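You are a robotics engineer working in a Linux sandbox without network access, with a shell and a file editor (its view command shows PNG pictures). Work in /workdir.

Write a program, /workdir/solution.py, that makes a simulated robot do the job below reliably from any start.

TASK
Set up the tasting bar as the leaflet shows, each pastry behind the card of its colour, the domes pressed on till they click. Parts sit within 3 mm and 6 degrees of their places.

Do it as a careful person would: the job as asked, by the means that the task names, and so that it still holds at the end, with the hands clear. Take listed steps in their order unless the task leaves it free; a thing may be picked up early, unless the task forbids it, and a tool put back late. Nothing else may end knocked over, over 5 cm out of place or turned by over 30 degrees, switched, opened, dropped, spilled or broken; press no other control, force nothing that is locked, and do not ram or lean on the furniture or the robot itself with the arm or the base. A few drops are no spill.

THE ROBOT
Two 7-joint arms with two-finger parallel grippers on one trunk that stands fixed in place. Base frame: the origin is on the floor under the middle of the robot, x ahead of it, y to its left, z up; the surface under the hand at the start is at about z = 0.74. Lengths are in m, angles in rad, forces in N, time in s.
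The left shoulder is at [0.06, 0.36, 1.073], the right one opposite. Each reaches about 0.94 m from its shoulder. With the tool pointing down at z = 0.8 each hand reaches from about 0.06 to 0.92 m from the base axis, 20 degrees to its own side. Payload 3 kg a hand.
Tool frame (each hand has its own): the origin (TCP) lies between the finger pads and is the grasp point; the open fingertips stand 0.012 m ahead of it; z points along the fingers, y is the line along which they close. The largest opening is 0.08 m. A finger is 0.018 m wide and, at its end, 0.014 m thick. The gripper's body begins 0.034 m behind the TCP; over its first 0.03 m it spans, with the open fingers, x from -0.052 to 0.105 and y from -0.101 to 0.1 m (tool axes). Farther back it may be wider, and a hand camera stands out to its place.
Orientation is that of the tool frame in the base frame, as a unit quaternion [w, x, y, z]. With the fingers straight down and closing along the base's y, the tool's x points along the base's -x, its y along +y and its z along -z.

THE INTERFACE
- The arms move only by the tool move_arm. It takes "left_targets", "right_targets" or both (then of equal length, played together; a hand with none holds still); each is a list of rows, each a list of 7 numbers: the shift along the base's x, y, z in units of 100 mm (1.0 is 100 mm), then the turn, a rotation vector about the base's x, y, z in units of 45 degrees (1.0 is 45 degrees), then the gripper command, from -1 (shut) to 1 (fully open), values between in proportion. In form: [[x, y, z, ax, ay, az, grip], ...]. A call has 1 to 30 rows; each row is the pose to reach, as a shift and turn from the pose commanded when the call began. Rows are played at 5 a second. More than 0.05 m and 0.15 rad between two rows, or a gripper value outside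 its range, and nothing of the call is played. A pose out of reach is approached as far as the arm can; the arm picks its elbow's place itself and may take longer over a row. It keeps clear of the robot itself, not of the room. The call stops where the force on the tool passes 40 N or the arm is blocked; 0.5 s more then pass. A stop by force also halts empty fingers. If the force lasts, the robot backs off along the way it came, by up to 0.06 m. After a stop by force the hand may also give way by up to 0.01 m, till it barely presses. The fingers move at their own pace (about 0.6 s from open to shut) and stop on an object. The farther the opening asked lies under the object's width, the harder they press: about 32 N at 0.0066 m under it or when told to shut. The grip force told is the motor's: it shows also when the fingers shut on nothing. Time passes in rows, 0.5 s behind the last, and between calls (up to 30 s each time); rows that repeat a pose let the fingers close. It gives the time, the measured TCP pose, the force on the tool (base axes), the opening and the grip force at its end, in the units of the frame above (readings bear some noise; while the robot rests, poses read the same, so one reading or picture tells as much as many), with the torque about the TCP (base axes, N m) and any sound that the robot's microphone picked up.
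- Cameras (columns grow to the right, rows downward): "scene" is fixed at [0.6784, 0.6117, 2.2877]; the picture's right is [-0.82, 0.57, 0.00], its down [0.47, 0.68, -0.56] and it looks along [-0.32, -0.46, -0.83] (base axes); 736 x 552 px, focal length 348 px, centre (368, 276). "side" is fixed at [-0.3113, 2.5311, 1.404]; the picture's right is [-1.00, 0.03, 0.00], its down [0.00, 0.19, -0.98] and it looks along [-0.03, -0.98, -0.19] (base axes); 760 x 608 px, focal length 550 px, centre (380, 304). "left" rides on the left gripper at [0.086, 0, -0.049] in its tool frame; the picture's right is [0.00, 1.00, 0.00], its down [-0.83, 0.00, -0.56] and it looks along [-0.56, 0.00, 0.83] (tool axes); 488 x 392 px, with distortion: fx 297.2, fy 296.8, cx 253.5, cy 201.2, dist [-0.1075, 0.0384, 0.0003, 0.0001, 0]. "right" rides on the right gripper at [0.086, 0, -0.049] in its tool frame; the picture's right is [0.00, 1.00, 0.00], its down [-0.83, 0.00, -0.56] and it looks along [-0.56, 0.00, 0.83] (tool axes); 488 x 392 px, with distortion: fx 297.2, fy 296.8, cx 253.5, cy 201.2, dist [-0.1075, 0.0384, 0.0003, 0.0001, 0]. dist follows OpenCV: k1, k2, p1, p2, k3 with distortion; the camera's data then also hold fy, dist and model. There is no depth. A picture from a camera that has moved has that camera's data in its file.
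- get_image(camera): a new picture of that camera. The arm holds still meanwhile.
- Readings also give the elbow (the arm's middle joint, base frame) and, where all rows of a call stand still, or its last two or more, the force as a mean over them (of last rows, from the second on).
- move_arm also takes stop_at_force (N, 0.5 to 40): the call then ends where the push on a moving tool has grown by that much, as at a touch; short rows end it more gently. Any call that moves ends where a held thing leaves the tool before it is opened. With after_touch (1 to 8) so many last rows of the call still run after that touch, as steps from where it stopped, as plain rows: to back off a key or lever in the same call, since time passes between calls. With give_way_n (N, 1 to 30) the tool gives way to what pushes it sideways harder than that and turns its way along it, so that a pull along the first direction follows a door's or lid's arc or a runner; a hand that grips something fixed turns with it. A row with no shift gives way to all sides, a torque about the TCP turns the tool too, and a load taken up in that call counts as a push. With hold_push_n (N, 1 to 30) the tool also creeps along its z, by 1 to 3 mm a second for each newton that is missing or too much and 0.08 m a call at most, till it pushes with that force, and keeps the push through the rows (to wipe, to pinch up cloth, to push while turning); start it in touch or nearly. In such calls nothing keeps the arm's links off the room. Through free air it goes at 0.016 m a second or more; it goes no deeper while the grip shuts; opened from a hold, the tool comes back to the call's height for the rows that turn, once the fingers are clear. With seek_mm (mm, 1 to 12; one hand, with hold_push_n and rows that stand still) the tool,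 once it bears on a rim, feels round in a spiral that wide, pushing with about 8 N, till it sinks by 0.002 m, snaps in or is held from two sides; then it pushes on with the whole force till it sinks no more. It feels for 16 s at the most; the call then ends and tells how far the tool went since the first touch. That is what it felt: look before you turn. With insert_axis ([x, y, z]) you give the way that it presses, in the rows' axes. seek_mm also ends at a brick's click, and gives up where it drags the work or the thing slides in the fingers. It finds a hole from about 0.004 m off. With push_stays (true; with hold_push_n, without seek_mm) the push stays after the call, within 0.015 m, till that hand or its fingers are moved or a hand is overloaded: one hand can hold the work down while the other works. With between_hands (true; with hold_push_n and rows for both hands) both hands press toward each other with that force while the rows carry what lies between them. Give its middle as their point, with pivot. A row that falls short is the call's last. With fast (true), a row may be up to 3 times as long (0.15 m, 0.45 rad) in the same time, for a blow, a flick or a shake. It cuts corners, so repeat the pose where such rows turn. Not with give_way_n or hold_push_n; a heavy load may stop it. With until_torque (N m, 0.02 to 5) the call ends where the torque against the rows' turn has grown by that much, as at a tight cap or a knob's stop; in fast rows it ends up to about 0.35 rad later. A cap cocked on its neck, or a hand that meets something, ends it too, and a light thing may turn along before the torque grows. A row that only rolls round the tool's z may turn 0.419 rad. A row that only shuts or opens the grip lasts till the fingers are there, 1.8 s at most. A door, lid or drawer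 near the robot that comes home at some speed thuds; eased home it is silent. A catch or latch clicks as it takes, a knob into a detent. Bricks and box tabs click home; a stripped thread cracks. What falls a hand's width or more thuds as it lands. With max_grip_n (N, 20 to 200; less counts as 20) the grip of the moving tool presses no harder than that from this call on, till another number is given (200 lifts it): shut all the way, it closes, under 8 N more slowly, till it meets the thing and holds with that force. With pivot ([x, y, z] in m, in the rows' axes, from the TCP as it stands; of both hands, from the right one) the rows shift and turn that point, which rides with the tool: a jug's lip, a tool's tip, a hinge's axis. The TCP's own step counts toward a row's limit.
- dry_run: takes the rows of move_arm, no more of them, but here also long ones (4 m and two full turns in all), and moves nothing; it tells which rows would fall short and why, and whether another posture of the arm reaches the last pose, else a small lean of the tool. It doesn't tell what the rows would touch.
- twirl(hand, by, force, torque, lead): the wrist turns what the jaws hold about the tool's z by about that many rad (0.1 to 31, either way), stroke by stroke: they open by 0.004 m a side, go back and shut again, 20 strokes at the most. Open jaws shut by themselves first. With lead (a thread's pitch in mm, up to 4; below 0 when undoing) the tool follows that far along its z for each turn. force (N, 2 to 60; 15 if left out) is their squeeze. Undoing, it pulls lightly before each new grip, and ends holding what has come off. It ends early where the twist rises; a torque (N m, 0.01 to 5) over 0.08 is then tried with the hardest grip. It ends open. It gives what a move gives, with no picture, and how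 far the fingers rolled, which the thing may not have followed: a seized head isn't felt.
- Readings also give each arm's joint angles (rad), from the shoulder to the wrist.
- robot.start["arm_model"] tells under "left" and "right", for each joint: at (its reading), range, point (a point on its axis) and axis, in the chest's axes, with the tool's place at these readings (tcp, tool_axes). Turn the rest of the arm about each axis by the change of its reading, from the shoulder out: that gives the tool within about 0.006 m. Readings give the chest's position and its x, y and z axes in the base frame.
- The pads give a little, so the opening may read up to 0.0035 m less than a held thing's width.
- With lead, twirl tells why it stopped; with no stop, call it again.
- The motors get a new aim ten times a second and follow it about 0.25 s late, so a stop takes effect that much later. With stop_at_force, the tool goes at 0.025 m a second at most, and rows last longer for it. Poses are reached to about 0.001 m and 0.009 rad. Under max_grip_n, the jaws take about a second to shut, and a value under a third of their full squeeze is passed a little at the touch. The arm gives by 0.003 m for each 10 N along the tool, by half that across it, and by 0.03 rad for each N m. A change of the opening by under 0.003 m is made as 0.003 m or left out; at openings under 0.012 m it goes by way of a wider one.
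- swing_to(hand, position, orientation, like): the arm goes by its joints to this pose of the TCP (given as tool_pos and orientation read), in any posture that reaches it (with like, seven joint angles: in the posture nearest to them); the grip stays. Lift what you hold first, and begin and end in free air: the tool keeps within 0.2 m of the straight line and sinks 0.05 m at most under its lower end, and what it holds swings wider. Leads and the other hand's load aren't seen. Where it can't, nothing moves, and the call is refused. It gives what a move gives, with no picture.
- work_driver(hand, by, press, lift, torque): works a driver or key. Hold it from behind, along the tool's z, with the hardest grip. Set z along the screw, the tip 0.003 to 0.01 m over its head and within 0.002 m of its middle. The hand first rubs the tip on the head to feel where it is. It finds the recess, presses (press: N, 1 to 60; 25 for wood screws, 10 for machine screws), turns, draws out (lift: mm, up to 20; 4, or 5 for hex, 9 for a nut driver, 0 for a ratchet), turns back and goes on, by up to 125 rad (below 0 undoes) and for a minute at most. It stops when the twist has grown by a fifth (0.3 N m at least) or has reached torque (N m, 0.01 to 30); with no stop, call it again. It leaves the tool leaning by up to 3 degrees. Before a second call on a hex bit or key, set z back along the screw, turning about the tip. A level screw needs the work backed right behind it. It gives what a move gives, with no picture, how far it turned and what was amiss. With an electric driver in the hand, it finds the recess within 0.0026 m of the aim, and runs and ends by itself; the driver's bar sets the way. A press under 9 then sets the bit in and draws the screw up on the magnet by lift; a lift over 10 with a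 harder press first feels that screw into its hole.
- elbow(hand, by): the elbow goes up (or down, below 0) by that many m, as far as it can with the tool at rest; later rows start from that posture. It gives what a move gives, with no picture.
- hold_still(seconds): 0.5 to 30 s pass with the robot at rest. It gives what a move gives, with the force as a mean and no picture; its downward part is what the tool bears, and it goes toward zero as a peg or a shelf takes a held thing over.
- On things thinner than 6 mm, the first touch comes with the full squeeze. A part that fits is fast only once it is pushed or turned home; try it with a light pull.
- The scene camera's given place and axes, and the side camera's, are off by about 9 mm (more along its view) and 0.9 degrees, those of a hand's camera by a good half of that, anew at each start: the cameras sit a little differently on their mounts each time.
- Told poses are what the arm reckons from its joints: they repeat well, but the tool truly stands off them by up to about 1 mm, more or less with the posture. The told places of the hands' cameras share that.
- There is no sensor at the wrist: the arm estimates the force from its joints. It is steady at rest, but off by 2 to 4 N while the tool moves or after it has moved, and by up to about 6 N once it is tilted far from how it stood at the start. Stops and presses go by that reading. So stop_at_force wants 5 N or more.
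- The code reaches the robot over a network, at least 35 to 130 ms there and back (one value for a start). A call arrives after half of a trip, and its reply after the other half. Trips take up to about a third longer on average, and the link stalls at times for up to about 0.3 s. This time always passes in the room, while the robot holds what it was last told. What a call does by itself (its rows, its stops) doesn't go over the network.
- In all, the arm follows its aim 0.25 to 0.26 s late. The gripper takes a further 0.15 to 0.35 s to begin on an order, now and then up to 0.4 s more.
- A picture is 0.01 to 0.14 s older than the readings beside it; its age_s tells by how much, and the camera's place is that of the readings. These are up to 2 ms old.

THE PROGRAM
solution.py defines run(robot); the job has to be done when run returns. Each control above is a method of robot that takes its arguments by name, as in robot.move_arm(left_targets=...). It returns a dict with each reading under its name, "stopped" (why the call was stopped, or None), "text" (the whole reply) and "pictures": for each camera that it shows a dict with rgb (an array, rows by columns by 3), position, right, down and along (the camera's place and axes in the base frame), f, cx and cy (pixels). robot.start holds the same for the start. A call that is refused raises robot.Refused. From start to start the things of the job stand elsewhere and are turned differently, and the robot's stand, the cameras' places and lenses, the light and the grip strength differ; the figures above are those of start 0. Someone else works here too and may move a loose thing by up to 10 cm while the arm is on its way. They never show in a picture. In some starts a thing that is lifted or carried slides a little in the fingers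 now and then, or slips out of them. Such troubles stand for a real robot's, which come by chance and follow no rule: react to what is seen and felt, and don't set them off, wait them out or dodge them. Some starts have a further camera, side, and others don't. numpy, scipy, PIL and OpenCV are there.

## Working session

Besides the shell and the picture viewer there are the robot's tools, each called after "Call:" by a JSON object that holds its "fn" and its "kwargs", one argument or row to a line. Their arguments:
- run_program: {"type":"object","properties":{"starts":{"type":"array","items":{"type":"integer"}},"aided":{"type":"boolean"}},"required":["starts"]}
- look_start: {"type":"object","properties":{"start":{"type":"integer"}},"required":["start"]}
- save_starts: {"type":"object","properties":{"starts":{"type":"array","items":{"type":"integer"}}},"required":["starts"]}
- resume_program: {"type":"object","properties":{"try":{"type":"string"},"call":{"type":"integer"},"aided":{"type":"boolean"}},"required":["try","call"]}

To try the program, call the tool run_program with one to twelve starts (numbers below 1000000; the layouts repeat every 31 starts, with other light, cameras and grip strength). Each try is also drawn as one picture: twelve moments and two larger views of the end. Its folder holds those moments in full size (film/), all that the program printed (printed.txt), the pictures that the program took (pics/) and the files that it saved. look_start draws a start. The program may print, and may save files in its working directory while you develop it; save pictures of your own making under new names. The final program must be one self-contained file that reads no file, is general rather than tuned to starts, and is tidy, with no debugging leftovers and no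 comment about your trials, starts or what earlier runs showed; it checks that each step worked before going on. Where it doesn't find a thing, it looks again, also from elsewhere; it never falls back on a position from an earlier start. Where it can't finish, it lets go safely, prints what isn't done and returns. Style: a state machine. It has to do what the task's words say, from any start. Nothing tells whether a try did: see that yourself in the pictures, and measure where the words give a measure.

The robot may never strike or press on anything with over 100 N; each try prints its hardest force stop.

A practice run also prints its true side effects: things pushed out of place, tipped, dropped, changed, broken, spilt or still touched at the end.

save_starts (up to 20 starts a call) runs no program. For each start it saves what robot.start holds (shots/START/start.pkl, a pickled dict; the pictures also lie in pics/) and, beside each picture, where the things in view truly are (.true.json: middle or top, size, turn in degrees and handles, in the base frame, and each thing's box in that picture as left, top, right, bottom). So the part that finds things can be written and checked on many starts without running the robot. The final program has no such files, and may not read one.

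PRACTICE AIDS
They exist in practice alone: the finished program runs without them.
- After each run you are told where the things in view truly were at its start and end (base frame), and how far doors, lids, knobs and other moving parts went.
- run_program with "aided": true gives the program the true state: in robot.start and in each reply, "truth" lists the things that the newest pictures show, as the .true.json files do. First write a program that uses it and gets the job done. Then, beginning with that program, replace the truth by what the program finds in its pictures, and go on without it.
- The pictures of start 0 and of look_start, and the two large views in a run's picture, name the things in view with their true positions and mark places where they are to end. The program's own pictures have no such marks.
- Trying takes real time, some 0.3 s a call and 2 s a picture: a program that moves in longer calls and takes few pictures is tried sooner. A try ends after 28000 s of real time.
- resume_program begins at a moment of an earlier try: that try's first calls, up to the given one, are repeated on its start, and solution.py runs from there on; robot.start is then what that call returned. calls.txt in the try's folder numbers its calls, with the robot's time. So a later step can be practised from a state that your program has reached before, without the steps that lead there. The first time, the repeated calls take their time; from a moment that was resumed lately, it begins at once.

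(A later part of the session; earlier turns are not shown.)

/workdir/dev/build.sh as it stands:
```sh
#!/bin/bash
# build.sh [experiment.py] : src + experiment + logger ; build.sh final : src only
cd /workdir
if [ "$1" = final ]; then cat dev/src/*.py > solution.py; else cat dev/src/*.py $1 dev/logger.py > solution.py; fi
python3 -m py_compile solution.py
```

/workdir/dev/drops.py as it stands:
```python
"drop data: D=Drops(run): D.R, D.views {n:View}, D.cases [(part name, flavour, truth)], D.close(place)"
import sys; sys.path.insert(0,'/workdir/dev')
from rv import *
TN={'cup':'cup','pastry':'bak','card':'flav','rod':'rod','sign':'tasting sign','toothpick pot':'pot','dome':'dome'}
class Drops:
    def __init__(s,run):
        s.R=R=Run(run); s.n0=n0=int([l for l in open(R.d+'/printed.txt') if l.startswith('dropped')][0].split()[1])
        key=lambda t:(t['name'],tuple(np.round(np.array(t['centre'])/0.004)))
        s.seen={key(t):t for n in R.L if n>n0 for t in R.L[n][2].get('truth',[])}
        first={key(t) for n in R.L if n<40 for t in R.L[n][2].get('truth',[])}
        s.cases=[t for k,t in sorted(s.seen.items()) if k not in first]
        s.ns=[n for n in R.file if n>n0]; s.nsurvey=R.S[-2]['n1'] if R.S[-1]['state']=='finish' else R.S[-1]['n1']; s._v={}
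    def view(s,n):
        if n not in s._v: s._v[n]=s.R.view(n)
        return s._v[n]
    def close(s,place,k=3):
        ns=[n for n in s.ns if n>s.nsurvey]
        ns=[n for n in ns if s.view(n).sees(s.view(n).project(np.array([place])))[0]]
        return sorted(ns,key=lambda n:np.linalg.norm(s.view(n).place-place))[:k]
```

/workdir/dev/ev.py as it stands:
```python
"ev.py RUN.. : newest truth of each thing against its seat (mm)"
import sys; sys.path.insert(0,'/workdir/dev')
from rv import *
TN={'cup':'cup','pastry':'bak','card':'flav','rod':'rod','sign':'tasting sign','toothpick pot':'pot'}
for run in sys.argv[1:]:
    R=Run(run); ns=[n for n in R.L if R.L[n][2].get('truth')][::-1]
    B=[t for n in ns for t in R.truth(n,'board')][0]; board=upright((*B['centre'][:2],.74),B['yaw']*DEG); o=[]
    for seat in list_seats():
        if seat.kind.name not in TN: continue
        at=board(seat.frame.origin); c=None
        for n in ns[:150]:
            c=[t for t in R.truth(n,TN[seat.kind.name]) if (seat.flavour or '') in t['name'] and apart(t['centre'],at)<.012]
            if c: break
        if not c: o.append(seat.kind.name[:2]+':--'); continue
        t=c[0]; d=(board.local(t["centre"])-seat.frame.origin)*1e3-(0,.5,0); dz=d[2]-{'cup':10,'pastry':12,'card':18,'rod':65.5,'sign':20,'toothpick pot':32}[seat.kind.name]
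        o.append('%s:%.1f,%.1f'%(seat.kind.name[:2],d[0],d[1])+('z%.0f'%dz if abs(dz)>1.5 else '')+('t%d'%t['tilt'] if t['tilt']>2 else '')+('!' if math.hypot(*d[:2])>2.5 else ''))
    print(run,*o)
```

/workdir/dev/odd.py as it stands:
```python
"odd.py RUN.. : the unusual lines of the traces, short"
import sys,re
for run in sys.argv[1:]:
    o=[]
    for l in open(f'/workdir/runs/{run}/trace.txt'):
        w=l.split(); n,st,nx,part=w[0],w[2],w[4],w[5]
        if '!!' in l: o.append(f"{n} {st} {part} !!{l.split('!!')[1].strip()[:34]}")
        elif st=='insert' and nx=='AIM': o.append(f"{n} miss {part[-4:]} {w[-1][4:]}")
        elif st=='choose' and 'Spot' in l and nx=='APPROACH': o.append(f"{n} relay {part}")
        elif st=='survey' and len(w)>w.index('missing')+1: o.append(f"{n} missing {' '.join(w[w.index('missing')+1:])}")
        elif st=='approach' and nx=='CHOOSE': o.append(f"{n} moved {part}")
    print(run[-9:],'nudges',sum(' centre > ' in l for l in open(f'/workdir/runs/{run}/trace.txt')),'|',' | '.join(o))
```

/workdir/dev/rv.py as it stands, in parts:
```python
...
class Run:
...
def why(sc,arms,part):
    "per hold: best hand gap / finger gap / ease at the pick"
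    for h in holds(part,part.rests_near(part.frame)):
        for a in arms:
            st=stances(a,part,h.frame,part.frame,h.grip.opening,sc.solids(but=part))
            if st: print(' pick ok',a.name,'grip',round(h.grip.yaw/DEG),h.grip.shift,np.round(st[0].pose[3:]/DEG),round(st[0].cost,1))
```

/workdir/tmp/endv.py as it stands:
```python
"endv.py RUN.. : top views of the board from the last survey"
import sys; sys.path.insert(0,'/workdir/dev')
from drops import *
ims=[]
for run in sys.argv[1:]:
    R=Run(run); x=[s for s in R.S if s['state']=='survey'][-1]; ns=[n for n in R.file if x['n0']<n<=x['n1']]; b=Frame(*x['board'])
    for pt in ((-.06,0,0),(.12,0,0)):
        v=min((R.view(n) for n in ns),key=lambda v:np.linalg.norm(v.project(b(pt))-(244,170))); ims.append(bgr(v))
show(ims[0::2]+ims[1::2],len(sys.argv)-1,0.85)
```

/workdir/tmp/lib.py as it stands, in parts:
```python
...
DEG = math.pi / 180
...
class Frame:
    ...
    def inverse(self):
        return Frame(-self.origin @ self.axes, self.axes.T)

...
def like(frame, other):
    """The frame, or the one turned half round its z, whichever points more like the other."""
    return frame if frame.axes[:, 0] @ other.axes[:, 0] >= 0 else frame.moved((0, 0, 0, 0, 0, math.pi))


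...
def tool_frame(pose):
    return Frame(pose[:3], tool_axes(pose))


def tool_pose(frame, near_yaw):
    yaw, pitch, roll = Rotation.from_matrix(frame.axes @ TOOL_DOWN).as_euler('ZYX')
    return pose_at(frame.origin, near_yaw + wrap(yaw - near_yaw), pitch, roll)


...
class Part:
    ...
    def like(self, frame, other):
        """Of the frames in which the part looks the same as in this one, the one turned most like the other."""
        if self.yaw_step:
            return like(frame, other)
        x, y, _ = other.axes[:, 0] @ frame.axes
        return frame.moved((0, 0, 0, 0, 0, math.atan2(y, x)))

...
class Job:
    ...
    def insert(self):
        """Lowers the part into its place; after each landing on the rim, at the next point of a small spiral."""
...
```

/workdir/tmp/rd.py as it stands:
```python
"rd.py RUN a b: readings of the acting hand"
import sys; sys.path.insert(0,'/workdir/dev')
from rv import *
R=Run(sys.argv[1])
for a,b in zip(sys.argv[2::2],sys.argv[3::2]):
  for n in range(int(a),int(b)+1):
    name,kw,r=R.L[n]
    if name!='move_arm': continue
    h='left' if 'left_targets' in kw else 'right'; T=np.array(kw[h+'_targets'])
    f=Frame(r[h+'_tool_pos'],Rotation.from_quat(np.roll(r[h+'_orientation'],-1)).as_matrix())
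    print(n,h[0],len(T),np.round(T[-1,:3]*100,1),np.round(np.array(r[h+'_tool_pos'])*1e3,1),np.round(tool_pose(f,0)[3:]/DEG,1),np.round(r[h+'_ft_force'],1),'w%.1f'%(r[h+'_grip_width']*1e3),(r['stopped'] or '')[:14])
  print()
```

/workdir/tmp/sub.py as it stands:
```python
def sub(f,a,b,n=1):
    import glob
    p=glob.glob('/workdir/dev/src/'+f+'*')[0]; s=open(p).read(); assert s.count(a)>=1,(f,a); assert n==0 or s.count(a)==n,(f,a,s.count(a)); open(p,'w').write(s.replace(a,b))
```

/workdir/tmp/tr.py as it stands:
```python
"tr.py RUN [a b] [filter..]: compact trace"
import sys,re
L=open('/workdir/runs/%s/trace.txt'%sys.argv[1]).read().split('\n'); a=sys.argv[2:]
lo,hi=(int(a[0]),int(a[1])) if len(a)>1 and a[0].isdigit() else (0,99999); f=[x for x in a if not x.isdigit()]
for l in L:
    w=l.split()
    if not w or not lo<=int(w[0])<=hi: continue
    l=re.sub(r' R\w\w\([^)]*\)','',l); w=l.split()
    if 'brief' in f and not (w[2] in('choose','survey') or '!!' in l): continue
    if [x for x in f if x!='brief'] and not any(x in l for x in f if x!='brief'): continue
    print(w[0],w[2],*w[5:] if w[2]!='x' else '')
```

```bash
cd /workdir; sed -i 's/st=stances(a,part,h.frame,part.frame,h.grip.opening,sc.solids(but=part))/st=pick_stances(a,part,h,sc.solids(but=part))/' dev/rv.py; cat runs/047_start10/printed.txt | grep -v "Not done" | head; python3 tmp/tr.py 047_start10 0 200 | cut -c1-170 | head -50; dev/build.sh dev/none.py
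```

```text
0 survey brown_pastry l missing brown pastry
56 survey brown_pastry l missing
94 choose brown_pastry l cost 11 yaw 55>90 pitch -0 Spot
94 approach brown_pastry l M(-0.4,-0.7 0.65 65) M(-0.8,-0.6 0.82 82)
100 grasp brown_pastry l M(0.2,0.1 0.48 48) H(0.0,0.0 p0.0 y0.0 0.80 68)
108 carry brown_pastry l
110 aim brown_pastry l H(0.0,0.0 p0.0 y0.0 0.84 71) H(0.0,0.0 p0.0 y0.0 0.87 75)
114 insert brown_pastry l
116 release brown_pastry l
118 check brown_pastry l M(0.3,-0.0 0.73 73)
119 choose brown_pastry l cost 17 yaw 90>73 pitch -20 Spot
119 approach brown_pastry l M(-0.1,-0.4 0.94 94) M(-0.1,-0.4 0.95 95)
123 grasp brown_pastry l M(0.3,0.6 0.81 79) M(0.1,0.7 0.80 78) H(0.0,0.0 p0.0 y0.0 0.91 69)
131 carry brown_pastry l
133 aim brown_pastry l H(0.0,0.0 p0.0 y0.0 0.75 56) H(0.0,0.0 p0.0 y0.0 0.67 51)
137 insert brown_pastry l
139 release brown_pastry l
141 check brown_pastry l M(-0.4,-0.7 0.57 51) M(-1.9,1.8 0.57 51)
142 choose brown_pastry l cost 4 yaw 60>53 pitch 0 Seat
142 approach brown_pastry l M(0.4,-0.6 0.65 65) M(0.9,1.9 0.66 66)
146 grasp brown_pastry l M(-0.2,0.1 0.54 54) H(0.0,0.0 p0.0 y0.0 0.65 57)
154 carry brown_pastry l
156 aim brown_pastry l H(0.0,0.0 p0.0 y0.0 0.58 51) B(-0.6,0.3 0.96 187) H(0.0,0.0 p0.0 y0.0 0.58 52) B(-0.3,0.2 0.84 118)
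160 insert brown_pastry l
162 release brown_pastry l
164 check brown_pastry l B(-0.5,0.1 0.95 189) M(-1.9,0.1 0.96 75)
165 choose brown_pastry l cost 4 yaw 53>53 pitch 0 Seat
165 centre brown_pastry l B(-0.6,0.1 0.96 182)
172 release brown_pastry l
174 check brown_pastry l B(-0.6,0.2 0.96 186)
175 finish brown_pastry l
```

Call:
{"fn": "run_program", "kwargs": {
  "starts": [35,40,56,57,33,37]
}}

```text
start 35: the program ran to its end; ended at 1070 s after 748 calls; force stops 0; side effects: none; picture: runs/048_start35/film.png
truly, at the start (base frame, m): tasting board middle [0.613, 0.045, 0.755], turned 94.0 degrees; sample cup middle [0.568, 0.444, 0.75], turned -27.0 degrees; green bakpia pastry middle [0.846, 0.261, 0.756], turned 91.0 degrees; green flavour card middle [0.783, -0.147, 0.768], turned -89.0 degrees; sample cup middle [0.564, 0.337, 0.75], turned -149.0 degrees; yellow bakpia pastry middle [0.844, 0.381, 0.756], turned 91.0 degrees; yellow flavour card middle [0.786, -0.307, 0.768], turned -89.0 degrees; sample cup middle [0.455, 0.267, 0.75], turned 38.0 degrees; purple bakpia pastry middle [0.847, 0.201, 0.756], turned 91.0 degrees; purple flavour card middle [0.782, -0.067, 0.768], turned -89.0 degrees; sample cup middle [0.731, 0.408, 0.75], turned -145.0 degrees; brown bakpia pastry middle [0.845, 0.321, 0.756], turned 91.0 degrees; brown flavour card middle [0.784, -0.227, 0.768], turned -89.0 degrees; sign rod middle [0.759, 0.108, 0.813], turned 108.0 degrees; sign rod middle [0.781, 0.041, 0.813], turned 108.0 degrees; tasting sign middle [0.489, -0.071, 0.762], turned -92.0 degrees
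truly, at the end (base frame, m): tasting board middle [0.613, 0.045, 0.755], turned 94.0 degrees; sample cup middle [0.623, -0.099, 0.772], turned -28.0 degrees; green bakpia pastry middle [0.623, -0.099, 0.779], turned 94.0 degrees; green flavour card middle [0.674, -0.097, 0.776], turned 94.0 degrees; sample cup middle [0.607, 0.135, 0.772], turned -146.0 degrees; yellow bakpia pastry middle [0.619, -0.022, 0.779], turned 95.0 degrees; yellow flavour card middle [0.669, -0.018, 0.776], turned 94.0 degrees; sample cup middle [0.618, -0.022, 0.772], turned 42.0 degrees; purple bakpia pastry middle [0.614, 0.056, 0.779], turned 94.0 degrees; purple flavour card middle [0.663, 0.06, 0.776], turned 94.0 degrees; sample cup middle [0.613, 0.057, 0.772], turned -142.0 degrees; brown bakpia pastry middle [0.608, 0.135, 0.779], turned 94.0 degrees; brown flavour card middle [0.658, 0.137, 0.776], turned 94.0 degrees; sign rod middle [0.565, -0.058, 0.819], turned 111.0 degrees; sign rod middle [0.551, 0.141, 0.82], turned 112.0 degrees; tasting sign middle [0.559, 0.041, 0.893], turned -86.0 degrees
dome: slipped out

start 40: the program ran to its end; ended at 1263 s after 871 calls; force stops 0; side effects: none; picture: runs/048_start40/film.png
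truly, at the start (base frame, m): tasting board middle [0.628, -0.104, 0.755], turned -88.0 degrees; sample cup middle [0.92, 0.233, 0.75], turned -145.0 degrees; green bakpia pastry middle [0.766, 0.098, 0.756], turned 87.0 degrees; green flavour card middle [0.778, -0.294, 0.768], turned -88.0 degrees; sample cup middle [0.445, 0.041, 0.75], turned -89.0 degrees; yellow bakpia pastry middle [0.771, 0.218, 0.756], turned 87.0 degrees; yellow flavour card middle [0.784, -0.454, 0.768], turned -88.0 degrees; sample cup middle [0.665, 0.203, 0.75], turned -72.0 degrees; purple bakpia pastry middle [0.763, 0.038, 0.756], turned 87.0 degrees; purple flavour card middle [0.776, -0.214, 0.768], turned -88.0 degrees; sample cup middle [0.536, 0.26, 0.75], turned 30.0 degrees; brown bakpia pastry middle [0.769, 0.158, 0.756], turned 87.0 degrees; brown flavour card middle [0.781, -0.374, 0.768], turned -88.0 degrees; sign rod middle [0.757, -0.057, 0.813], turned 108.0 degrees; sign rod middle [0.779, -0.124, 0.813], turned 108.0 degrees; tasting sign middle [0.438, -0.133, 0.762], turned 90.0 degrees
truly, at the end (base frame, m): tasting board middle [0.628, -0.104, 0.755], turned -88.0 degrees; sample cup middle [0.631, -0.193, 0.772], turned -144.0 degrees; green bakpia pastry middle [0.625, 0.041, 0.779], turned 88.0 degrees; green flavour card middle [0.572, 0.039, 0.776], turned -88.0 degrees; sample cup middle [0.624, 0.04, 0.772], turned -89.0 degrees; yellow bakpia pastry middle [0.627, -0.037, 0.779], turned 89.0 degrees; yellow flavour card middle [0.575, -0.039, 0.776], turned -88.0 degrees; sample cup middle [0.627, -0.037, 0.772], turned -69.0 degrees; purple bakpia pastry middle [0.629, -0.116, 0.779], turned 89.0 degrees; purple flavour card middle [0.578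, -0.117, 0.776], turned 92.0 degrees; sample cup middle [0.628, -0.115, 0.772], turned 33.0 degrees; brown bakpia pastry middle [0.632, -0.194, 0.779], turned 89.0 degrees; brown flavour card middle [0.579, -0.195, 0.776], turned -88.0 degrees; sign rod middle [0.68, -0.002, 0.82], turned 111.0 degrees; sign rod middle [0.687, -0.202, 0.82], turned 113.0 degrees; tasting sign middle [0.684, -0.102, 0.893], turned 92.0 degrees
cup: the hand met something on its way down
dome: the pastry has shifted
dome: has not clicked

start 56: the program ran to its end; ended at 948 s after 681 calls; force stops 0; side effects: none; picture: runs/048_start56/film.png
truly, at the start (base frame, m): tasting board middle [0.629, -0.015, 0.755], turned -88.0 degrees; sample cup middle [0.475, 0.126, 0.75], turned 66.0 degrees; green bakpia pastry middle [0.799, 0.189, 0.756], turned 90.0 degrees; green flavour card middle [0.778, -0.229, 0.768], turned -89.0 degrees; sample cup middle [0.689, 0.275, 0.75], turned 147.0 degrees; yellow bakpia pastry middle [0.8, 0.309, 0.756], turned 90.0 degrees; yellow flavour card middle [0.782, -0.389, 0.768], turned -89.0 degrees; sample cup middle [0.855, 0.01, 0.75], turned 41.0 degrees; purple bakpia pastry middle [0.799, 0.129, 0.756], turned 90.0 degrees; purple flavour card middle [0.776, -0.149, 0.768], turned -89.0 degrees; sample cup middle [0.63, 0.389, 0.75], turned -29.0 degrees; brown bakpia pastry middle [0.8, 0.249, 0.756], turned 90.0 degrees; brown flavour card middle [0.78, -0.309, 0.768], turned -89.0 degrees; sign rod middle [0.779, 0.016, 0.813], turned 83.0 degrees; sign rod middle [0.77, -0.053, 0.813], turned 83.0 degrees; tasting sign middle [0.434, -0.141, 0.762], turned 107.0 degrees
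truly, at the end (base frame, m): tasting board middle [0.629, -0.015, 0.755], turned -88.0 degrees; sample cup middle [0.623, 0.13, 0.772], turned 69.0 degrees; green bakpia pastry middle [0.622, 0.129, 0.779], turned 90.0 degrees; green flavour card middle [0.571, 0.127, 0.776], turned -87.0 degrees; sample cup middle [0.629, -0.026, 0.772], turned 148.0 degrees; yellow bakpia pastry middle [0.627, 0.052, 0.779], turned 87.0 degrees; yellow flavour card middle [0.574, 0.05, 0.776], turned -87.0 degrees; sample cup middle [0.633, -0.103, 0.772], turned 63.0 degrees; purple bakpia pastry middle [0.629, -0.025, 0.779], turned 90.0 degrees; purple flavour card middle [0.577, -0.029, 0.776], turned -87.0 degrees; sample cup middle [0.627, 0.052, 0.772], turned -30.0 degrees; brown bakpia pastry middle [0.632, -0.104, 0.779], turned 96.0 degrees; brown flavour card middle [0.581, -0.107, 0.776], turned -87.0 degrees; sign rod middle [0.68, 0.087, 0.82], turned 83.0 degrees; sign rod middle [0.688, -0.113, 0.82], turned 83.0 degrees; tasting sign middle [0.683, -0.012, 0.893], turned 93.0 degrees

start 57: the program ran to its end; ended at 1046 s after 753 calls; force stops 0; side effects: none; picture: runs/048_start57/film.png
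truly, at the start (base frame, m): tasting board middle [0.644, 0.037, 0.755], turned -91.0 degrees; sample cup middle [0.406, 0.162, 0.75], turned -53.0 degrees; green bakpia pastry middle [0.897, 0.176, 0.756], turned 78.0 degrees; green flavour card middle [0.763, -0.174, 0.768], turned -87.0 degrees; sample cup middle [0.559, 0.495, 0.75], turned -125.0 degrees; yellow bakpia pastry middle [0.921, 0.293, 0.756], turned 78.0 degrees; yellow flavour card middle [0.77, -0.334, 0.768], turned -87.0 degrees; sample cup middle [0.613, 0.36, 0.75], turned 52.0 degrees; purple bakpia pastry middle [0.884, 0.117, 0.756], turned 78.0 degrees; purple flavour card middle [0.759, -0.094, 0.768], turned -87.0 degrees; sample cup middle [0.516, 0.351, 0.75], turned -140.0 degrees; brown bakpia pastry middle [0.909, 0.235, 0.756], turned 78.0 degrees; brown flavour card middle [0.766, -0.254, 0.768], turned -87.0 degrees; sign rod middle [0.789, 0.084, 0.813], turned 84.0 degrees; sign rod middle [0.781, 0.015, 0.813], turned 84.0 degrees; tasting sign middle [0.505, 0.023, 0.762], turned -73.0 degrees
truly, at the end (base frame, m): tasting board middle [0.644, 0.038, 0.755], turned -91.0 degrees; sample cup middle [0.645, 0.027, 0.772], turned -54.0 degrees; green bakpia pastry middle [0.647, 0.182, 0.779], turned 126.0 degrees; green flavour card middle [0.594, 0.184, 0.776], turned -91.0 degrees; sample cup middle [0.646, 0.104, 0.772], turned -126.0 degrees; yellow bakpia pastry middle [0.646, 0.105, 0.779], turned 110.0 degrees; yellow flavour card middle [0.593, 0.106, 0.776], turned -91.0 degrees; sample cup middle [0.648, 0.183, 0.772], turned 52.0 degrees; purple bakpia pastry middle [0.644, 0.028, 0.779], turned 118.0 degrees; purple flavour card middle [0.592, 0.028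, 0.776], turned -91.0 degrees; sample cup middle [0.643, -0.051, 0.772], turned -141.0 degrees; brown bakpia pastry middle [0.643, -0.051, 0.779], turned 74.0 degrees; brown flavour card middle [0.59, -0.051, 0.776], turned -91.0 degrees; sign rod middle [0.702, 0.136, 0.819], turned 81.0 degrees; sign rod middle [0.698, -0.064, 0.819], turned 81.0 degrees; tasting sign middle [0.7, 0.037, 0.892], turned -91.0 degrees
green pastry: slipped out

start 33: the program ran to its end; ended at 1062 s after 755 calls; force stops 0; side effects: none; picture: runs/048_start33/film.png
truly, at the start (base frame, m): tasting board middle [0.621, -0.017, 0.755], turned -90.0 degrees; sample cup middle [0.466, 0.227, 0.75], turned 11.0 degrees; green bakpia pastry middle [0.823, 0.225, 0.756], turned 91.0 degrees; green flavour card middle [0.788, -0.225, 0.768], turned -89.0 degrees; sample cup middle [0.632, 0.279, 0.75], turned -129.0 degrees; yellow bakpia pastry middle [0.822, 0.345, 0.756], turned 91.0 degrees; yellow flavour card middle [0.79, -0.385, 0.768], turned -89.0 degrees; sample cup middle [0.617, 0.451, 0.75], turned 38.0 degrees; purple bakpia pastry middle [0.824, 0.165, 0.756], turned 91.0 degrees; purple flavour card middle [0.786, -0.145, 0.768], turned -89.0 degrees; sample cup middle [0.425, 0.348, 0.75], turned -85.0 degrees; brown bakpia pastry middle [0.823, 0.285, 0.756], turned 91.0 degrees; brown flavour card middle [0.789, -0.305, 0.768], turned -89.0 degrees; sign rod middle [0.78, 0.048, 0.813], turned 84.0 degrees; sign rod middle [0.772, -0.021, 0.813], turned 84.0 degrees; tasting sign middle [0.508, 0.05, 0.762], turned -96.0 degrees
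truly, at the end (base frame, m): tasting board middle [0.621, -0.017, 0.755], turned -90.0 degrees; sample cup middle [0.622, 0.05, 0.772], turned 10.0 degrees; green bakpia pastry middle [0.622, 0.128, 0.779], turned 84.0 degrees; green flavour card middle [0.57, 0.128, 0.776], turned -90.0 degrees; sample cup middle [0.622, 0.129, 0.772], turned -129.0 degrees; yellow bakpia pastry middle [0.623, 0.05, 0.779], turned 86.0 degrees; yellow flavour card middle [0.569, 0.05, 0.776], turned -90.0 degrees; sample cup middle [0.622, -0.028, 0.772], turned 39.0 degrees; purple bakpia pastry middle [0.622, -0.028, 0.779], turned 90.0 degrees; purple flavour card middle [0.569, -0.028, 0.776], turned -91.0 degrees; sample cup middle [0.622, -0.106, 0.772], turned -85.0 degrees; brown bakpia pastry middle [0.622, -0.106, 0.779], turned 91.0 degrees; brown flavour card middle [0.569, -0.105, 0.776], turned -90.0 degrees; sign rod middle [0.677, 0.084, 0.819], turned 84.0 degrees; sign rod middle [0.676, -0.116, 0.819], turned 84.0 degrees; tasting sign middle [0.676, -0.017, 0.892], turned -90.0 degrees
brown card: not where it was
brown card: not where it was

start 37: the program ran to its end; ended at 1015 s after 703 calls; force stops 0; side effects: none; picture: runs/048_start37/film.png
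truly, at the start (base frame, m): tasting board middle [0.628, -0.043, 0.755], turned -92.0 degrees; sample cup middle [0.726, 0.395, 0.75], turned -100.0 degrees; green bakpia pastry middle [0.827, 0.157, 0.756], turned 87.0 degrees; green flavour card middle [0.747, -0.228, 0.768], turned -90.0 degrees; sample cup middle [0.47, 0.305, 0.75], turned -62.0 degrees; yellow bakpia pastry middle [0.832, 0.277, 0.756], turned 87.0 degrees; yellow flavour card middle [0.746, -0.388, 0.768], turned -90.0 degrees; sample cup middle [0.383, 0.029, 0.75], turned 58.0 degrees; purple bakpia pastry middle [0.824, 0.097, 0.756], turned 87.0 degrees; purple flavour card middle [0.747, -0.148, 0.768], turned -90.0 degrees; sample cup middle [0.656, 0.298, 0.75], turned 149.0 degrees; brown bakpia pastry middle [0.829, 0.217, 0.756], turned 87.0 degrees; brown flavour card middle [0.746, -0.308, 0.768], turned -90.0 degrees; sign rod middle [0.769, 0.013, 0.813], turned 90.0 degrees; sign rod middle [0.77, -0.057, 0.813], turned 90.0 degrees; tasting sign middle [0.379, -0.085, 0.762], turned -155.0 degrees
truly, at the end (base frame, m): tasting board middle [0.628, -0.043, 0.755], turned -92.0 degrees; sample cup middle [0.63, 0.024, 0.772], turned -101.0 degrees; green bakpia pastry middle [0.634, 0.102, 0.779], turned 86.0 degrees; green flavour card middle [0.581, 0.103, 0.776], turned -92.0 degrees; sample cup middle [0.625, -0.131, 0.772], turned -45.0 degrees; yellow bakpia pastry middle [0.63, 0.024, 0.779], turned 87.0 degrees; yellow flavour card middle [0.578, 0.026, 0.776], turned -92.0 degrees; sample cup middle [0.628, -0.053, 0.772], turned 52.0 degrees; purple bakpia pastry middle [0.628, -0.053, 0.779], turned 86.0 degrees; purple flavour card middle [0.576, -0.052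, 0.776], turned -91.0 degrees; sample cup middle [0.634, 0.102, 0.772], turned 147.0 degrees; brown bakpia pastry middle [0.626, -0.13, 0.779], turned 86.0 degrees; brown flavour card middle [0.574, -0.13, 0.776], turned -92.0 degrees; sign rod middle [0.686, 0.056, 0.82], turned 89.0 degrees; sign rod middle [0.679, -0.145, 0.819], turned 92.0 degrees; tasting sign middle [0.683, -0.045, 0.893], turned 88.0 degrees
brown pastry: not where it was
```

```bash
cd /workdir; R="048_start35 048_start40 048_start56 048_start57 048_start33 048_start37"; python3 dev/ev.py $R | cut -c1-220; python3 dev/odd.py $R | cut -c1-200; python3 tmp/endv.py $R; ls runs/048_start35
```

```text
8_start35 nudges 1 | 312 grasp dome !!slipped out | 452 miss card 31.6 | 457 miss card 30.2 | 490 miss card 30.1 | 524 miss card 31.9 | 529 miss card 30.8 | 540 relay rod | 587 miss card 31.2
8_start40 nudges 3 | 79 grasp cup !!the hand met something on its way  | 375 aim dome !!the pastry has shifted | 460 miss dome 23.9 | 528 press dome !!has not clicked | 675 relay rod | 717 miss card 3
8_start56 nudges 1 | 123 relay rod | 146 relay rod | 525 miss card 31.8
8_start57 nudges 4 | 220 grasp green_pastry !!slipped out | 324 relay rod | 518 miss card 30.7 | 523 miss card 31.7 | 551 miss card 30.6
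8_start33 nudges 3 | 464 approach brown_card !!not where it was | 523 approach brown_card !!not where it was
8_start37 nudges 5 | 221 approach brown_pastry !!not where it was
calls.txt
film
film.png
log.pkl
pix
printed.txt
scenes.pkl
solution.py
trace.txtTraceback (most recent call last):
  File "/workdir/dev/ev.py", line 7, in <module>
    B=[t for n in ns for t in R.truth(n,'board')][0]; board=upright((*B['centre'][:2],.74),B['yaw']*DEG); o=[]
      ~~~~~~~~~~~~~~~~~~~~~~~~~~~~~~~~~~~~~~~~~~~^^^
IndexError: list index out of range
```

```bash
cd /workdir; head -c 600 runs/048_start35/trace.txt; echo; tail -3 runs/048_start35/printed.txt | cut -c1-200; cat dev/ev.py; ls tmp/*.py | tr '\n' ' ' | cut -c1-1500
```

```text
0 58 survey > CHOOSE None None Rcal(0.97 1791) Rcal(0.98 1564) missing 
49 58 choose > APPROACH cup l cost 3 yaw 0>4 pitch 0 Seat
49 90 approach > GRASP cup l M(-0.4,0.4 0.89 71)
56 100 grasp > CARRY cup l M(-0.3,0.4 0.66 53) H(0.0,0.0 p0.0 y0.0 0.58 36)
63 102 carry > AIM cup l
65 106 aim > INSERT cup l H(0.0,0.0 p0.0 y0.0 0.72 44) B(0.3,0.6 0.91 115) H(0.0,0.0 p0.0 y0.0 0.79 48) B(0.4,0.5 0.77 57)
69 111 insert > RELEASE cup l left20.0
72 114 release > CHECK cup l
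74 114 check > CHOOSE cup l B(0.4,0.2 0.92 120) M(-1.0,0.4 1.00 49)
75 114 choose > APPROACH cup l cost 4 yaw 0>4 pitch 0 Seat
75
dome: slipped out
"ev.py RUN.. : newest truth of each thing against its seat (mm)"
import sys; sys.path.insert(0,'/workdir/dev')
from rv import *
TN={'cup':'cup','pastry':'bak','card':'flav','rod':'rod','sign':'tasting sign','toothpick pot':'pot'}
for run in sys.argv[1:]:
    R=Run(run); ns=[n for n in R.L if R.L[n][2].get('truth')][::-1]
    B=[t for n in ns for t in R.truth(n,'board')][0]; board=upright((*B['centre'][:2],.74),B['yaw']*DEG); o=[]
    for seat in list_seats():
        if seat.kind.name not in TN: continue
        at=board(seat.frame.origin); c=None
        for n in ns[:150]:
            c=[t for t in R.truth(n,TN[seat.kind.name]) if (seat.flavour or '') in t['name'] and apart(t['centre'],at)<.012]
            if c: break
        if not c: o.append(seat.kind.name[:2]+':--'); continue
        t=c[0]; d=(board.local(t["centre"])-seat.frame.origin)*1e3-(0,.5,0); dz=d[2]-{'cup':10,'pastry':12,'card':18,'rod':65.5,'sign':20,'toothpick pot':32}[seat.kind.name]
        o.append('%s:%.1f,%.1f'%(seat.kind.name[:2],d[0],d[1])+('z%.0f'%dz if abs(dz)>1.5 else '')+('t%d'%t['tilt'] if t['tilt']>2 else '')+('!' if math.hypot(*d[:2])>2.5 else ''))
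    print(run,*o)
tmp/aim.py tmp/aim2.py tmp/b1.py tmp/b2.py tmp/b_go.py tmp/b_look.py tmp/band.py tmp/body.py tmp/br.py tmp/c1.py tmp/c2.py tmp/c3.py tmp/c4.py tmp/cal.py tmp/cal2.py tmp/card.py tmp/cardfeas.py tmp/cp.py tmp/crop.py tmp/cross.py tmp/dbg.py tmp/dbg2.py tmp/dbg3.py tmp/dbg4.py tmp/dbg5.py tmp/dbg6.py tmp/dbg7.py tmp/dbg_fall.py tmp/do2.py tmp/e.py tmp/e1.py tmp/e2.py tmp/e3.py tmp/e4.py tmp/e5.py tmp/e8.py tmp/endv.py tmp/exp.py tmp/fall.py tmp/fl.py tmp/gap.py tmp/gw.py tmp/hp.py tmp/inh.py tmp/lay.py tmp/lib.py tmp/masks.py tmp/mkexp.py tmp/near.py tmp/oor.py tmp/ov.py tmp/ov2.py tmp/ov3.py tmp/ov4.py tmp/ov5.py tmp/pa2.py tmp/pin.py tmp/pp.py tmp/pw.py tmp/pw2.py tmp/px.py tmp/q.py tmp/q2.py tmp/q3.py tmp/q4.py tmp/q5.py tmp/rd.py tmp/rod.py tmp/rod2.py tmp/sg.py tmp/st.py tmp/sub.py tmp/t_pot.py tmp/tc.py tmp/tr.py tmp/tt.py tmp/why.py tmp/wr.py 
```

View /workdir/tmp/a.png

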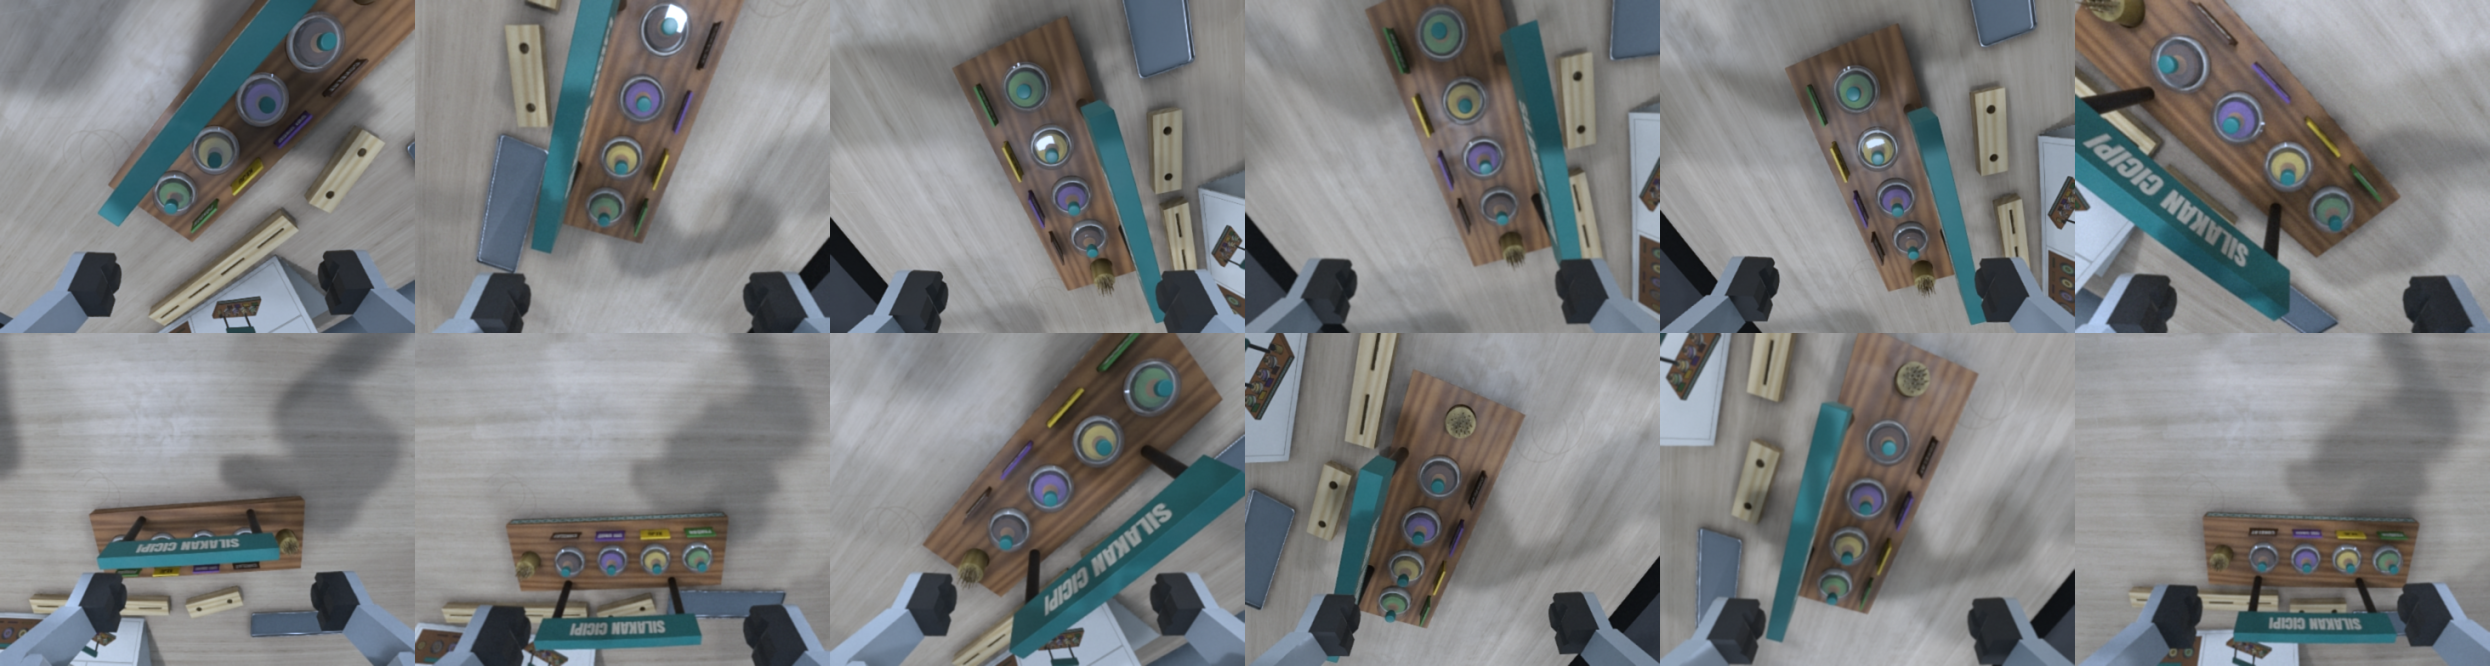

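```bash
cd /workdir; grep "purple_card\|purple card" runs/048_start40/trace.txt | cut -c1-200; sed -n '/^75 /,/^140 /p' runs/048_start40/trace.txt | cut -c1-160 | head -12; awk '$1>=360 && $1<=600' runs/048_start40/trace.txt | cut -c1-170
```

```text
698 1014 choose > APPROACH purple_card r cost 8 yaw 182>182 pitch 0 Seat
698 1025 approach > GRASP purple_card r M(-1.2,-0.6 1.00 108)
703 1035 grasp > CARRY purple_card r M(-3.0,-1.3 0.84 48) H(2.5,0.0 p-1.5 y0.4 0.82 84)
710 1044 carry > AIM purple_card r
713 1047 aim > INSERT purple_card r H(0.1,0.0 p-0.0 y-0.1 0.83 85) B(0.1,-0.4 0.94 96) H(0.0,0.0 p0.0 y0.0 0.82 84) B(-0.3,-0.2 1.00 55)
717 1053 insert > AIM purple_card r left31.0
721 1053 aim > INSERT purple_card r H(-0.8,0.1 p-2.1 y-0.2 0.80 81) B(1.5,-0.1 0.84 63)
722 1059 insert > RELEASE purple_card r left21.4
725 1063 release > CHECK purple_card r
727 1063 check > CHOOSE purple_card r B(0.7,-0.5 0.94 79) M(3.0,0.8 0.57 61)
361 546 check > CHOOSE dome r B(-0.0,-0.3 0.93 124) M(-0.2,0.5 1.00 41)
362 546 choose > APPROACH dome r cost 1 yaw 0>2 pitch 0 Seat
362 550 approach > GRASP dome r M(1.3,-0.0 1.00 41)
366 560 grasp > CARRY dome r M(-0.6,-0.3 0.79 33) H(0.0,0.0 p0.0 y0.0 0.83 65)
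373 564 carry > AIM dome r
375 564 aim > PUT_BACK dome r H(0.0,0.0 p0.0 y0.0 0.82 64) B(-0.2,-0.3 0.89 107) Rpa(1.6,-0.8 0.92 71) !!the pastry has shifted
376 564 put_back > CARRY dome r
376 568 carry > AIM dome r
378 573 aim > INSERT dome r H(0.0,0.0 p0.0 y0.0 0.94 73) H(0.0,0.0 p0.0 y0.0 0.95 74)
382 578 insert > RELEASE dome r left20.4
385 582 release > CHECK dome r
387 582 check > SURVEY dome r M(1.0,-0.4 0.98 40)
388 640 survey > CHOOSE dome r Rpa(1.1,0.2 1.00 305) Rpa(1.0,0.0 0.89 271) Rpa(1.4,-0.7 0.97 305) Rdo(0.3,1.0 0.83 130) missing 
433 640 choose > CENTRE purple_pastry r cost 5 yaw 72>72 pitch 0 Seat
433 656 centre > RELEASE purple_pastry r B(-0.4,-0.6 0.72 102)
440 659 release > CHECK purple_pastry r
442 659 check > CHOOSE purple_pastry r B(-0.3,-0.6 0.79 114) Rpa(1.5,-0.6 0.99 76)
443 659 choose > APPROACH dome r cost 1 yaw 70>72 pitch 0 Seat
443 664 approach > GRASP dome r M(0.8,0.4 1.00 40)
447 674 grasp > CARRY dome r M(-0.1,0.1 0.88 37) H(0.0,0.0 p0.0 y0.0 0.88 70)
454 678 carry > AIM dome r
456 682 aim > INSERT dome r H(0.0,0.0 p0.0 y0.0 0.78 63) B(-0.2,-0.7 0.91 131) Rpa(1.5,-0.7 0.99 77) H(0.0,0.0 p0.0 y0.0 0.95 76) B(-0.4,-0.7 0.78 99)
460 688 insert > AIM dome r left23.9
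464 688 aim > INSERT dome r H(0.0,0.0 p0.0 y0.0 0.87 69) B(-0.4,-0.8 0.75 89)
465 692 insert > PRESS dome r left22.1
468 702 press > RELEASE dome r
476 706 release > CHECK dome r
478 706 check > CHOOSE dome r B(-0.5,-0.7 0.84 144) M(-0.2,0.4 1.00 40)
479 706 choose > APPROACH dome r cost 2 yaw 70>62 pitch 0 Seat
479 712 approach > GRASP dome r M(0.5,0.1 1.00 40)
483 722 grasp > CARRY dome r M(-0.3,-0.7 0.98 41) H(0.0,0.0 p0.0 y0.0 0.94 74)
490 727 carry > AIM dome r
492 731 aim > INSERT dome r H(0.0,0.0 p0.0 y0.0 0.44 35) B(-1.6,-0.7 0.81 88) Rpa(1.3,-1.0 0.94 73) H(0.0,0.0 p0.0 y0.0 0.74 59) B(-1.9,-0.9 0.76 76)
496 736 insert > PRESS dome r left20.1
499 743 press > RELEASE dome r
505 747 release > CHECK dome r
507 747 check > CHOOSE dome r B(-1.6,-0.6 0.83 119) M(1.1,-1.2 1.00 41)
508 747 choose > APPROACH dome r cost 5 yaw 50>72 pitch 28 Seat
508 753 approach > GRASP dome r M(-0.3,0.0 1.00 39)
512 762 grasp > CARRY dome r M(0.1,-0.3 0.97 38) H(0.0,0.0 p0.0 y0.0 1.00 7)
519 766 carry > AIM dome r
521 770 aim > INSERT dome r H(0.0,0.0 p0.0 y0.0 1.00 7) B(-0.3,-0.7 0.81 102) Rpa(1.4,0.3 1.00 79) H(0.0,0.0 p0.0 y0.0 1.00 7) B(-0.6,-0.9 0.86 97)
525 775 insert > PRESS dome r left20.6
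528 776 press > RELEASE dome r !!has not clicked
529 780 release > CHECK dome r
531 780 check > SURVEY dome r M(1.1,-0.6 1.00 39)
532 838 survey > CHOOSE dome r Rpa(1.4,0.1 0.62 190) Rdo(-0.0,0.5 0.82 128) Rdo(-0.5,0.6 0.98 152) Rdo(0.6,-0.1 0.99 155) missing 
577 838 choose > APPROACH dome r cost 0 yaw -48>-48 pitch 0 Seat
577 844 approach > GRASP dome r M(-0.1,-0.3 0.97 39)
581 854 grasp > CARRY dome r M(-1.0,1.1 0.83 35) H(0.0,0.0 p0.0 y0.0 0.94 73)
588 856 carry > AIM dome r
590 860 aim > INSERT dome r H(0.0,0.0 p0.0 y0.0 0.89 70) B(0.3,-0.8 0.91 138) Rpa(1.8,0.3 1.00 76) H(0.0,0.0 p0.0 y0.0 0.95 74) B(0.4,-0.9 0.77 84)
594 866 insert > PRESS dome r left20.9
598 873 press > RELEASE dome r
```

```bash
cd /workdir; cat > tmp/e.py <<'E'
from sub import sub
sub('50','''        planned = tool_frame(pick) @ hold
        self.part.frame = self.part.like(frame, planned)
        self.goal = tool_pose(self.part.frame @ hold.inverse(), pick[3])
''','''        aligned = self.part.like(frame, tool_frame(pick) @ hold)
        self.part.frame = like(aligned, frame)
        self.goal = tool_pose(aligned @ hold.inverse(), pick[3])
''')
sub('25','''    yaw_step, play, grip_force, stands_free, flip_cost = 10 * DEG, 0.003, 20.0, False, 20.0
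''','''    yaw_step, play, grip_force, stands_free = 10 * DEG, 0.003, 20.0, False
''')
sub('25','''    LETTERING = (0.0191, 0.0306)

''','''    LETTERING = (0.0191, 0.0306)

    @property
    def flip_cost(self):
        return 0.0 if self.is_askew else 20.0

''')
E
(cd tmp; python3 e.py); awk '$1>=49 && $1<=160' runs/048_start40/trace.txt | cut -c1-170 | head -20; python3 tmp/rd.py 048_start40 79 86 | cut -c1-160; echo; awk '$1>=455 && $1<=600' runs/048_start33/trace.txt | cut -c1-220
```

```text
49 62 choose > APPROACH cup r cost 3 yaw -50>-48 pitch 0 Seat
49 88 approach > GRASP cup r M(-1.0,0.5 0.91 73)
53 98 grasp > CARRY cup r M(-0.7,0.5 0.84 52) H(0.0,0.0 p0.0 y0.0 0.88 43)
60 101 carry > AIM cup r
62 105 aim > INSERT cup r H(0.0,0.0 p0.0 y0.0 0.90 45) B(0.0,-0.7 0.84 125) H(0.0,0.0 p0.0 y0.0 1.00 50) B(0.2,-0.7 0.64 56)
66 110 insert > RELEASE cup r left21.2
69 113 release > CHECK cup r
71 113 check > CHOOSE cup r B(-0.0,-0.7 0.81 138) M(1.4,-0.2 0.87 41)
72 113 choose > APPROACH cup l cost 4 yaw 0>2 pitch 0 Seat
72 126 approach > GRASP cup l M(-0.2,-1.0 0.94 75)
79 134 grasp > SURVEY cup l left8.9 !!the hand met something on its way down
83 202 survey > CHOOSE cup l Rcu(0.7,-0.2 0.97 224) missing 
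137 202 choose > APPROACH cup r cost 3 yaw -40>-38 pitch 0 Seat
137 214 approach > GRASP cup r M(-0.7,0.7 0.78 62)
141 226 grasp > CARRY cup r M(-0.6,-0.0 0.85 52) H(0.0,0.0 p0.0 y0.0 0.96 50)
148 229 carry > AIM cup r
150 233 aim > INSERT cup r H(0.0,0.0 p0.0 y0.0 0.88 46) B(0.2,-0.5 0.80 124) H(0.0,0.0 p0.0 y0.0 1.00 52) B(0.3,-0.2 0.55 47)
154 238 insert > RELEASE cup r left21.3
157 241 release > CHECK cup r
159 241 check > CHOOSE cup r B(0.3,-0.4 0.80 128) M(1.4,-0.7 0.89 42)
80 l 2 [-0.2 -0.6 -5.3] [665.4 204.3 818.2] [-0.5 -0.1  0. ] [ 0.3 -1.  -0.3] w67.9 
81 l 14 [ -0.2  -0.7 -54.8] [665.5 203.1 772.3] [ 0.1 -0.1 -0.1] [-0.5 -0.1 -0.1] w67.9 stopped in row
82 l 3 [ 0.   0.  -8.9] [665.4 203.3 772.3] [ 0.1 -0.1 -0.1] [-1.1  0.6 -0.8] w67.9 stopped in row
83 l 7 [ 0.   0.  87.7] [665.1 203.3 859.7] [ 0.1 -0.1 -0. ] [-1.8 -0.7 -3. ] w67.9 
85 l 16 [-245.1  276.7  260.3] [ 419.4  480.3 1120.3] [-0.1 15.1 -0. ] [ 1.2 -1.5 -3.3] w67.9 
86 l 3 [0. 0. 0.] [ 419.8  480.3 1120.4] [-0.1 15.2  0.1] [ 0.1 -1.7 -2.9] w80.0 


456 625 insert > RELEASE purple_card r left20.3
461 629 release > CHECK purple_card r
463 629 check > CHOOSE purple_card r B(0.2,0.5 0.99 103) M(1.1,-0.7 0.95 101)
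464 629 choose > APPROACH brown_card r cost 8 yaw 1>0 pitch -10 Seat
464 636 approach > SURVEY brown_card r M(-0.1,-1.4 0.70 74) M(-1.3,0.0 0.48 50) M(-0.4,0.0 0.49 50) M(-1.4,-0.3 0.50 51) M(-0.3,0.3 0.47 48) !!not where it was
469 699 survey > CHOOSE brown_card r Rdo(0.9,-0.6 0.93 149) Rdo(0.8,-0.5 0.95 151) Rdo(0.9,-1.0 0.94 147) Rdo(0.4,-0.5 0.93 142) Rca(3.3,-0.1 0.95 264) Rca(2.5,0.4 0.62 174) Rca(0.4,-0.1 0.88 242) missing 
523 699 choose > APPROACH brown_card r cost 11 yaw 1>0 pitch -10 Seat
523 737 approach > SURVEY brown_card r M(-1.2,1.9 0.51 52) M(-3.2,0.2 0.42 44) M(-1.6,0.4 0.33 35) !!not where it was
528 800 survey > CHOOSE brown_card r Rdo(1.0,-0.3 0.98 155) Rdo(0.8,-0.3 0.99 155) Rdo(0.9,-0.7 1.00 157) Rdo(0.5,-0.3 0.96 147) Rca(3.2,0.1 0.91 252) Rca(2.6,1.0 0.75 210) Rca(0.5,-0.0 0.87 240) missing 
582 800 choose > APPROACH brown_card r cost 11 yaw 181>180 pitch 10 Seat
582 837 approach > GRASP brown_card r M(-0.5,0.2 0.96 105)
586 846 grasp > CARRY brown_card r M(-0.6,0.1 0.96 101) H(1.3,0.0 p-2.3 y0.3 0.99 137)
593 850 carry > AIM brown_card r
595 854 aim > INSERT brown_card r H(0.0,0.0 p0.0 y0.0 0.89 123) B(-0.1,-0.6 0.77 80) H(0.0,0.0 p0.0 y0.0 0.99 137) B(-0.4,-1.5 0.57 24)
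599 859 insert > RELEASE brown_card r left21.0
```

```bash
cd /workdir; cat tmp/rd.py; python3 - <<'E'
import sys; sys.path.insert(0,'/workdir/dev')
from rv import *
R=Run('048_start40')
for n in (79,80,81,82,83):
    L=R.L[n]; print(n,L[0],{k:(v if 'targets' not in k else len(v)) for k,v in L[1].items()},L[2].get('stopped'), L[2].get('left_ft_force'),L[2].get('left_joint angles'))
E
cat tmp/pp.py; python3 tmp/pp.py 2 1.6 048_start33:467 048_start33:526
```

```text
"rd.py RUN a b: readings of the acting hand"
import sys; sys.path.insert(0,'/workdir/dev')
from rv import *
R=Run(sys.argv[1])
for a,b in zip(sys.argv[2::2],sys.argv[3::2]):
  for n in range(int(a),int(b)+1):
    name,kw,r=R.L[n]
    if name!='move_arm': continue
    h='left' if 'left_targets' in kw else 'right'; T=np.array(kw[h+'_targets'])
    f=Frame(r[h+'_tool_pos'],Rotation.from_quat(np.roll(r[h+'_orientation'],-1)).as_matrix())
    print(n,h[0],len(T),np.round(T[-1,:3]*100,1),np.round(np.array(r[h+'_tool_pos'])*1e3,1),np.round(tool_pose(f,0)[3:]/DEG,1),np.round(r[h+'_ft_force'],1),'w%.1f'%(r[h+'_grip_width']*1e3),(r['stopped'] or '')[:14])
  print()
79 get_image {'camera': 'left'} None None None
80 move_arm {'left_targets': 2} None [0.3, -1.0, -0.3] [0.044, 0.607, 0.213, 1.918, -0.206, 0.634, 0.379]
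81 move_arm {'left_targets': 14, 'stop_at_force': 5.0} stopped in row 14 (left hand): the force on the tool changed by as much as was asked; the commanded pose now lies on the row's line, as far along as the tool got [-0.5, -0.1, -0.1] [0.066, 0.707, 0.187, 1.892, -0.223, 0.562, 0.4]
82 move_arm {'left_targets': 3, 'stop_at_force': 5.0} stopped in row 2 (left hand): the force on the tool changed by as much as was asked; the commanded pose now lies on the row's line, as far along as the tool got [-1.1, 0.6, -0.8] [0.066, 0.707, 0.185, 1.892, -0.223, 0.562, 0.4]
83 move_arm {'left_targets': 7} None [-1.8, -0.7, -3.0] [0.04, 0.525, 0.223, 1.929, -0.173, 0.705, 0.368]
"pp.py cols scale RUN:call[:partindex] .. : pictures with the believed outline"
import sys; sys.path.insert(0,'/workdir/dev')
from drops import *
ims=[];lab=[];Rs={}
for a in sys.argv[3:]:
    run,n,*k=a.split(':'); n=int(n); R=Rs.setdefault(run,None) or Run(run); Rs[run]=R
    n=min(m for m in R.file if m>=n); v=R.view(n); x=R.state(n); sc=R.scene(n); p=sc.parts[int(k[0]) if k else x['part']]; b=R.before(n)
    f=v.tool@Frame(*b['held']) if b['held'] and not k else p.frame
    ims.append(draw(v,p.outline(f.local(v.place)),f,1) if f else bgr(v)); lab.append(str(n))
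show(ims,int(sys.argv[1]),float(sys.argv[2]),lab)
```

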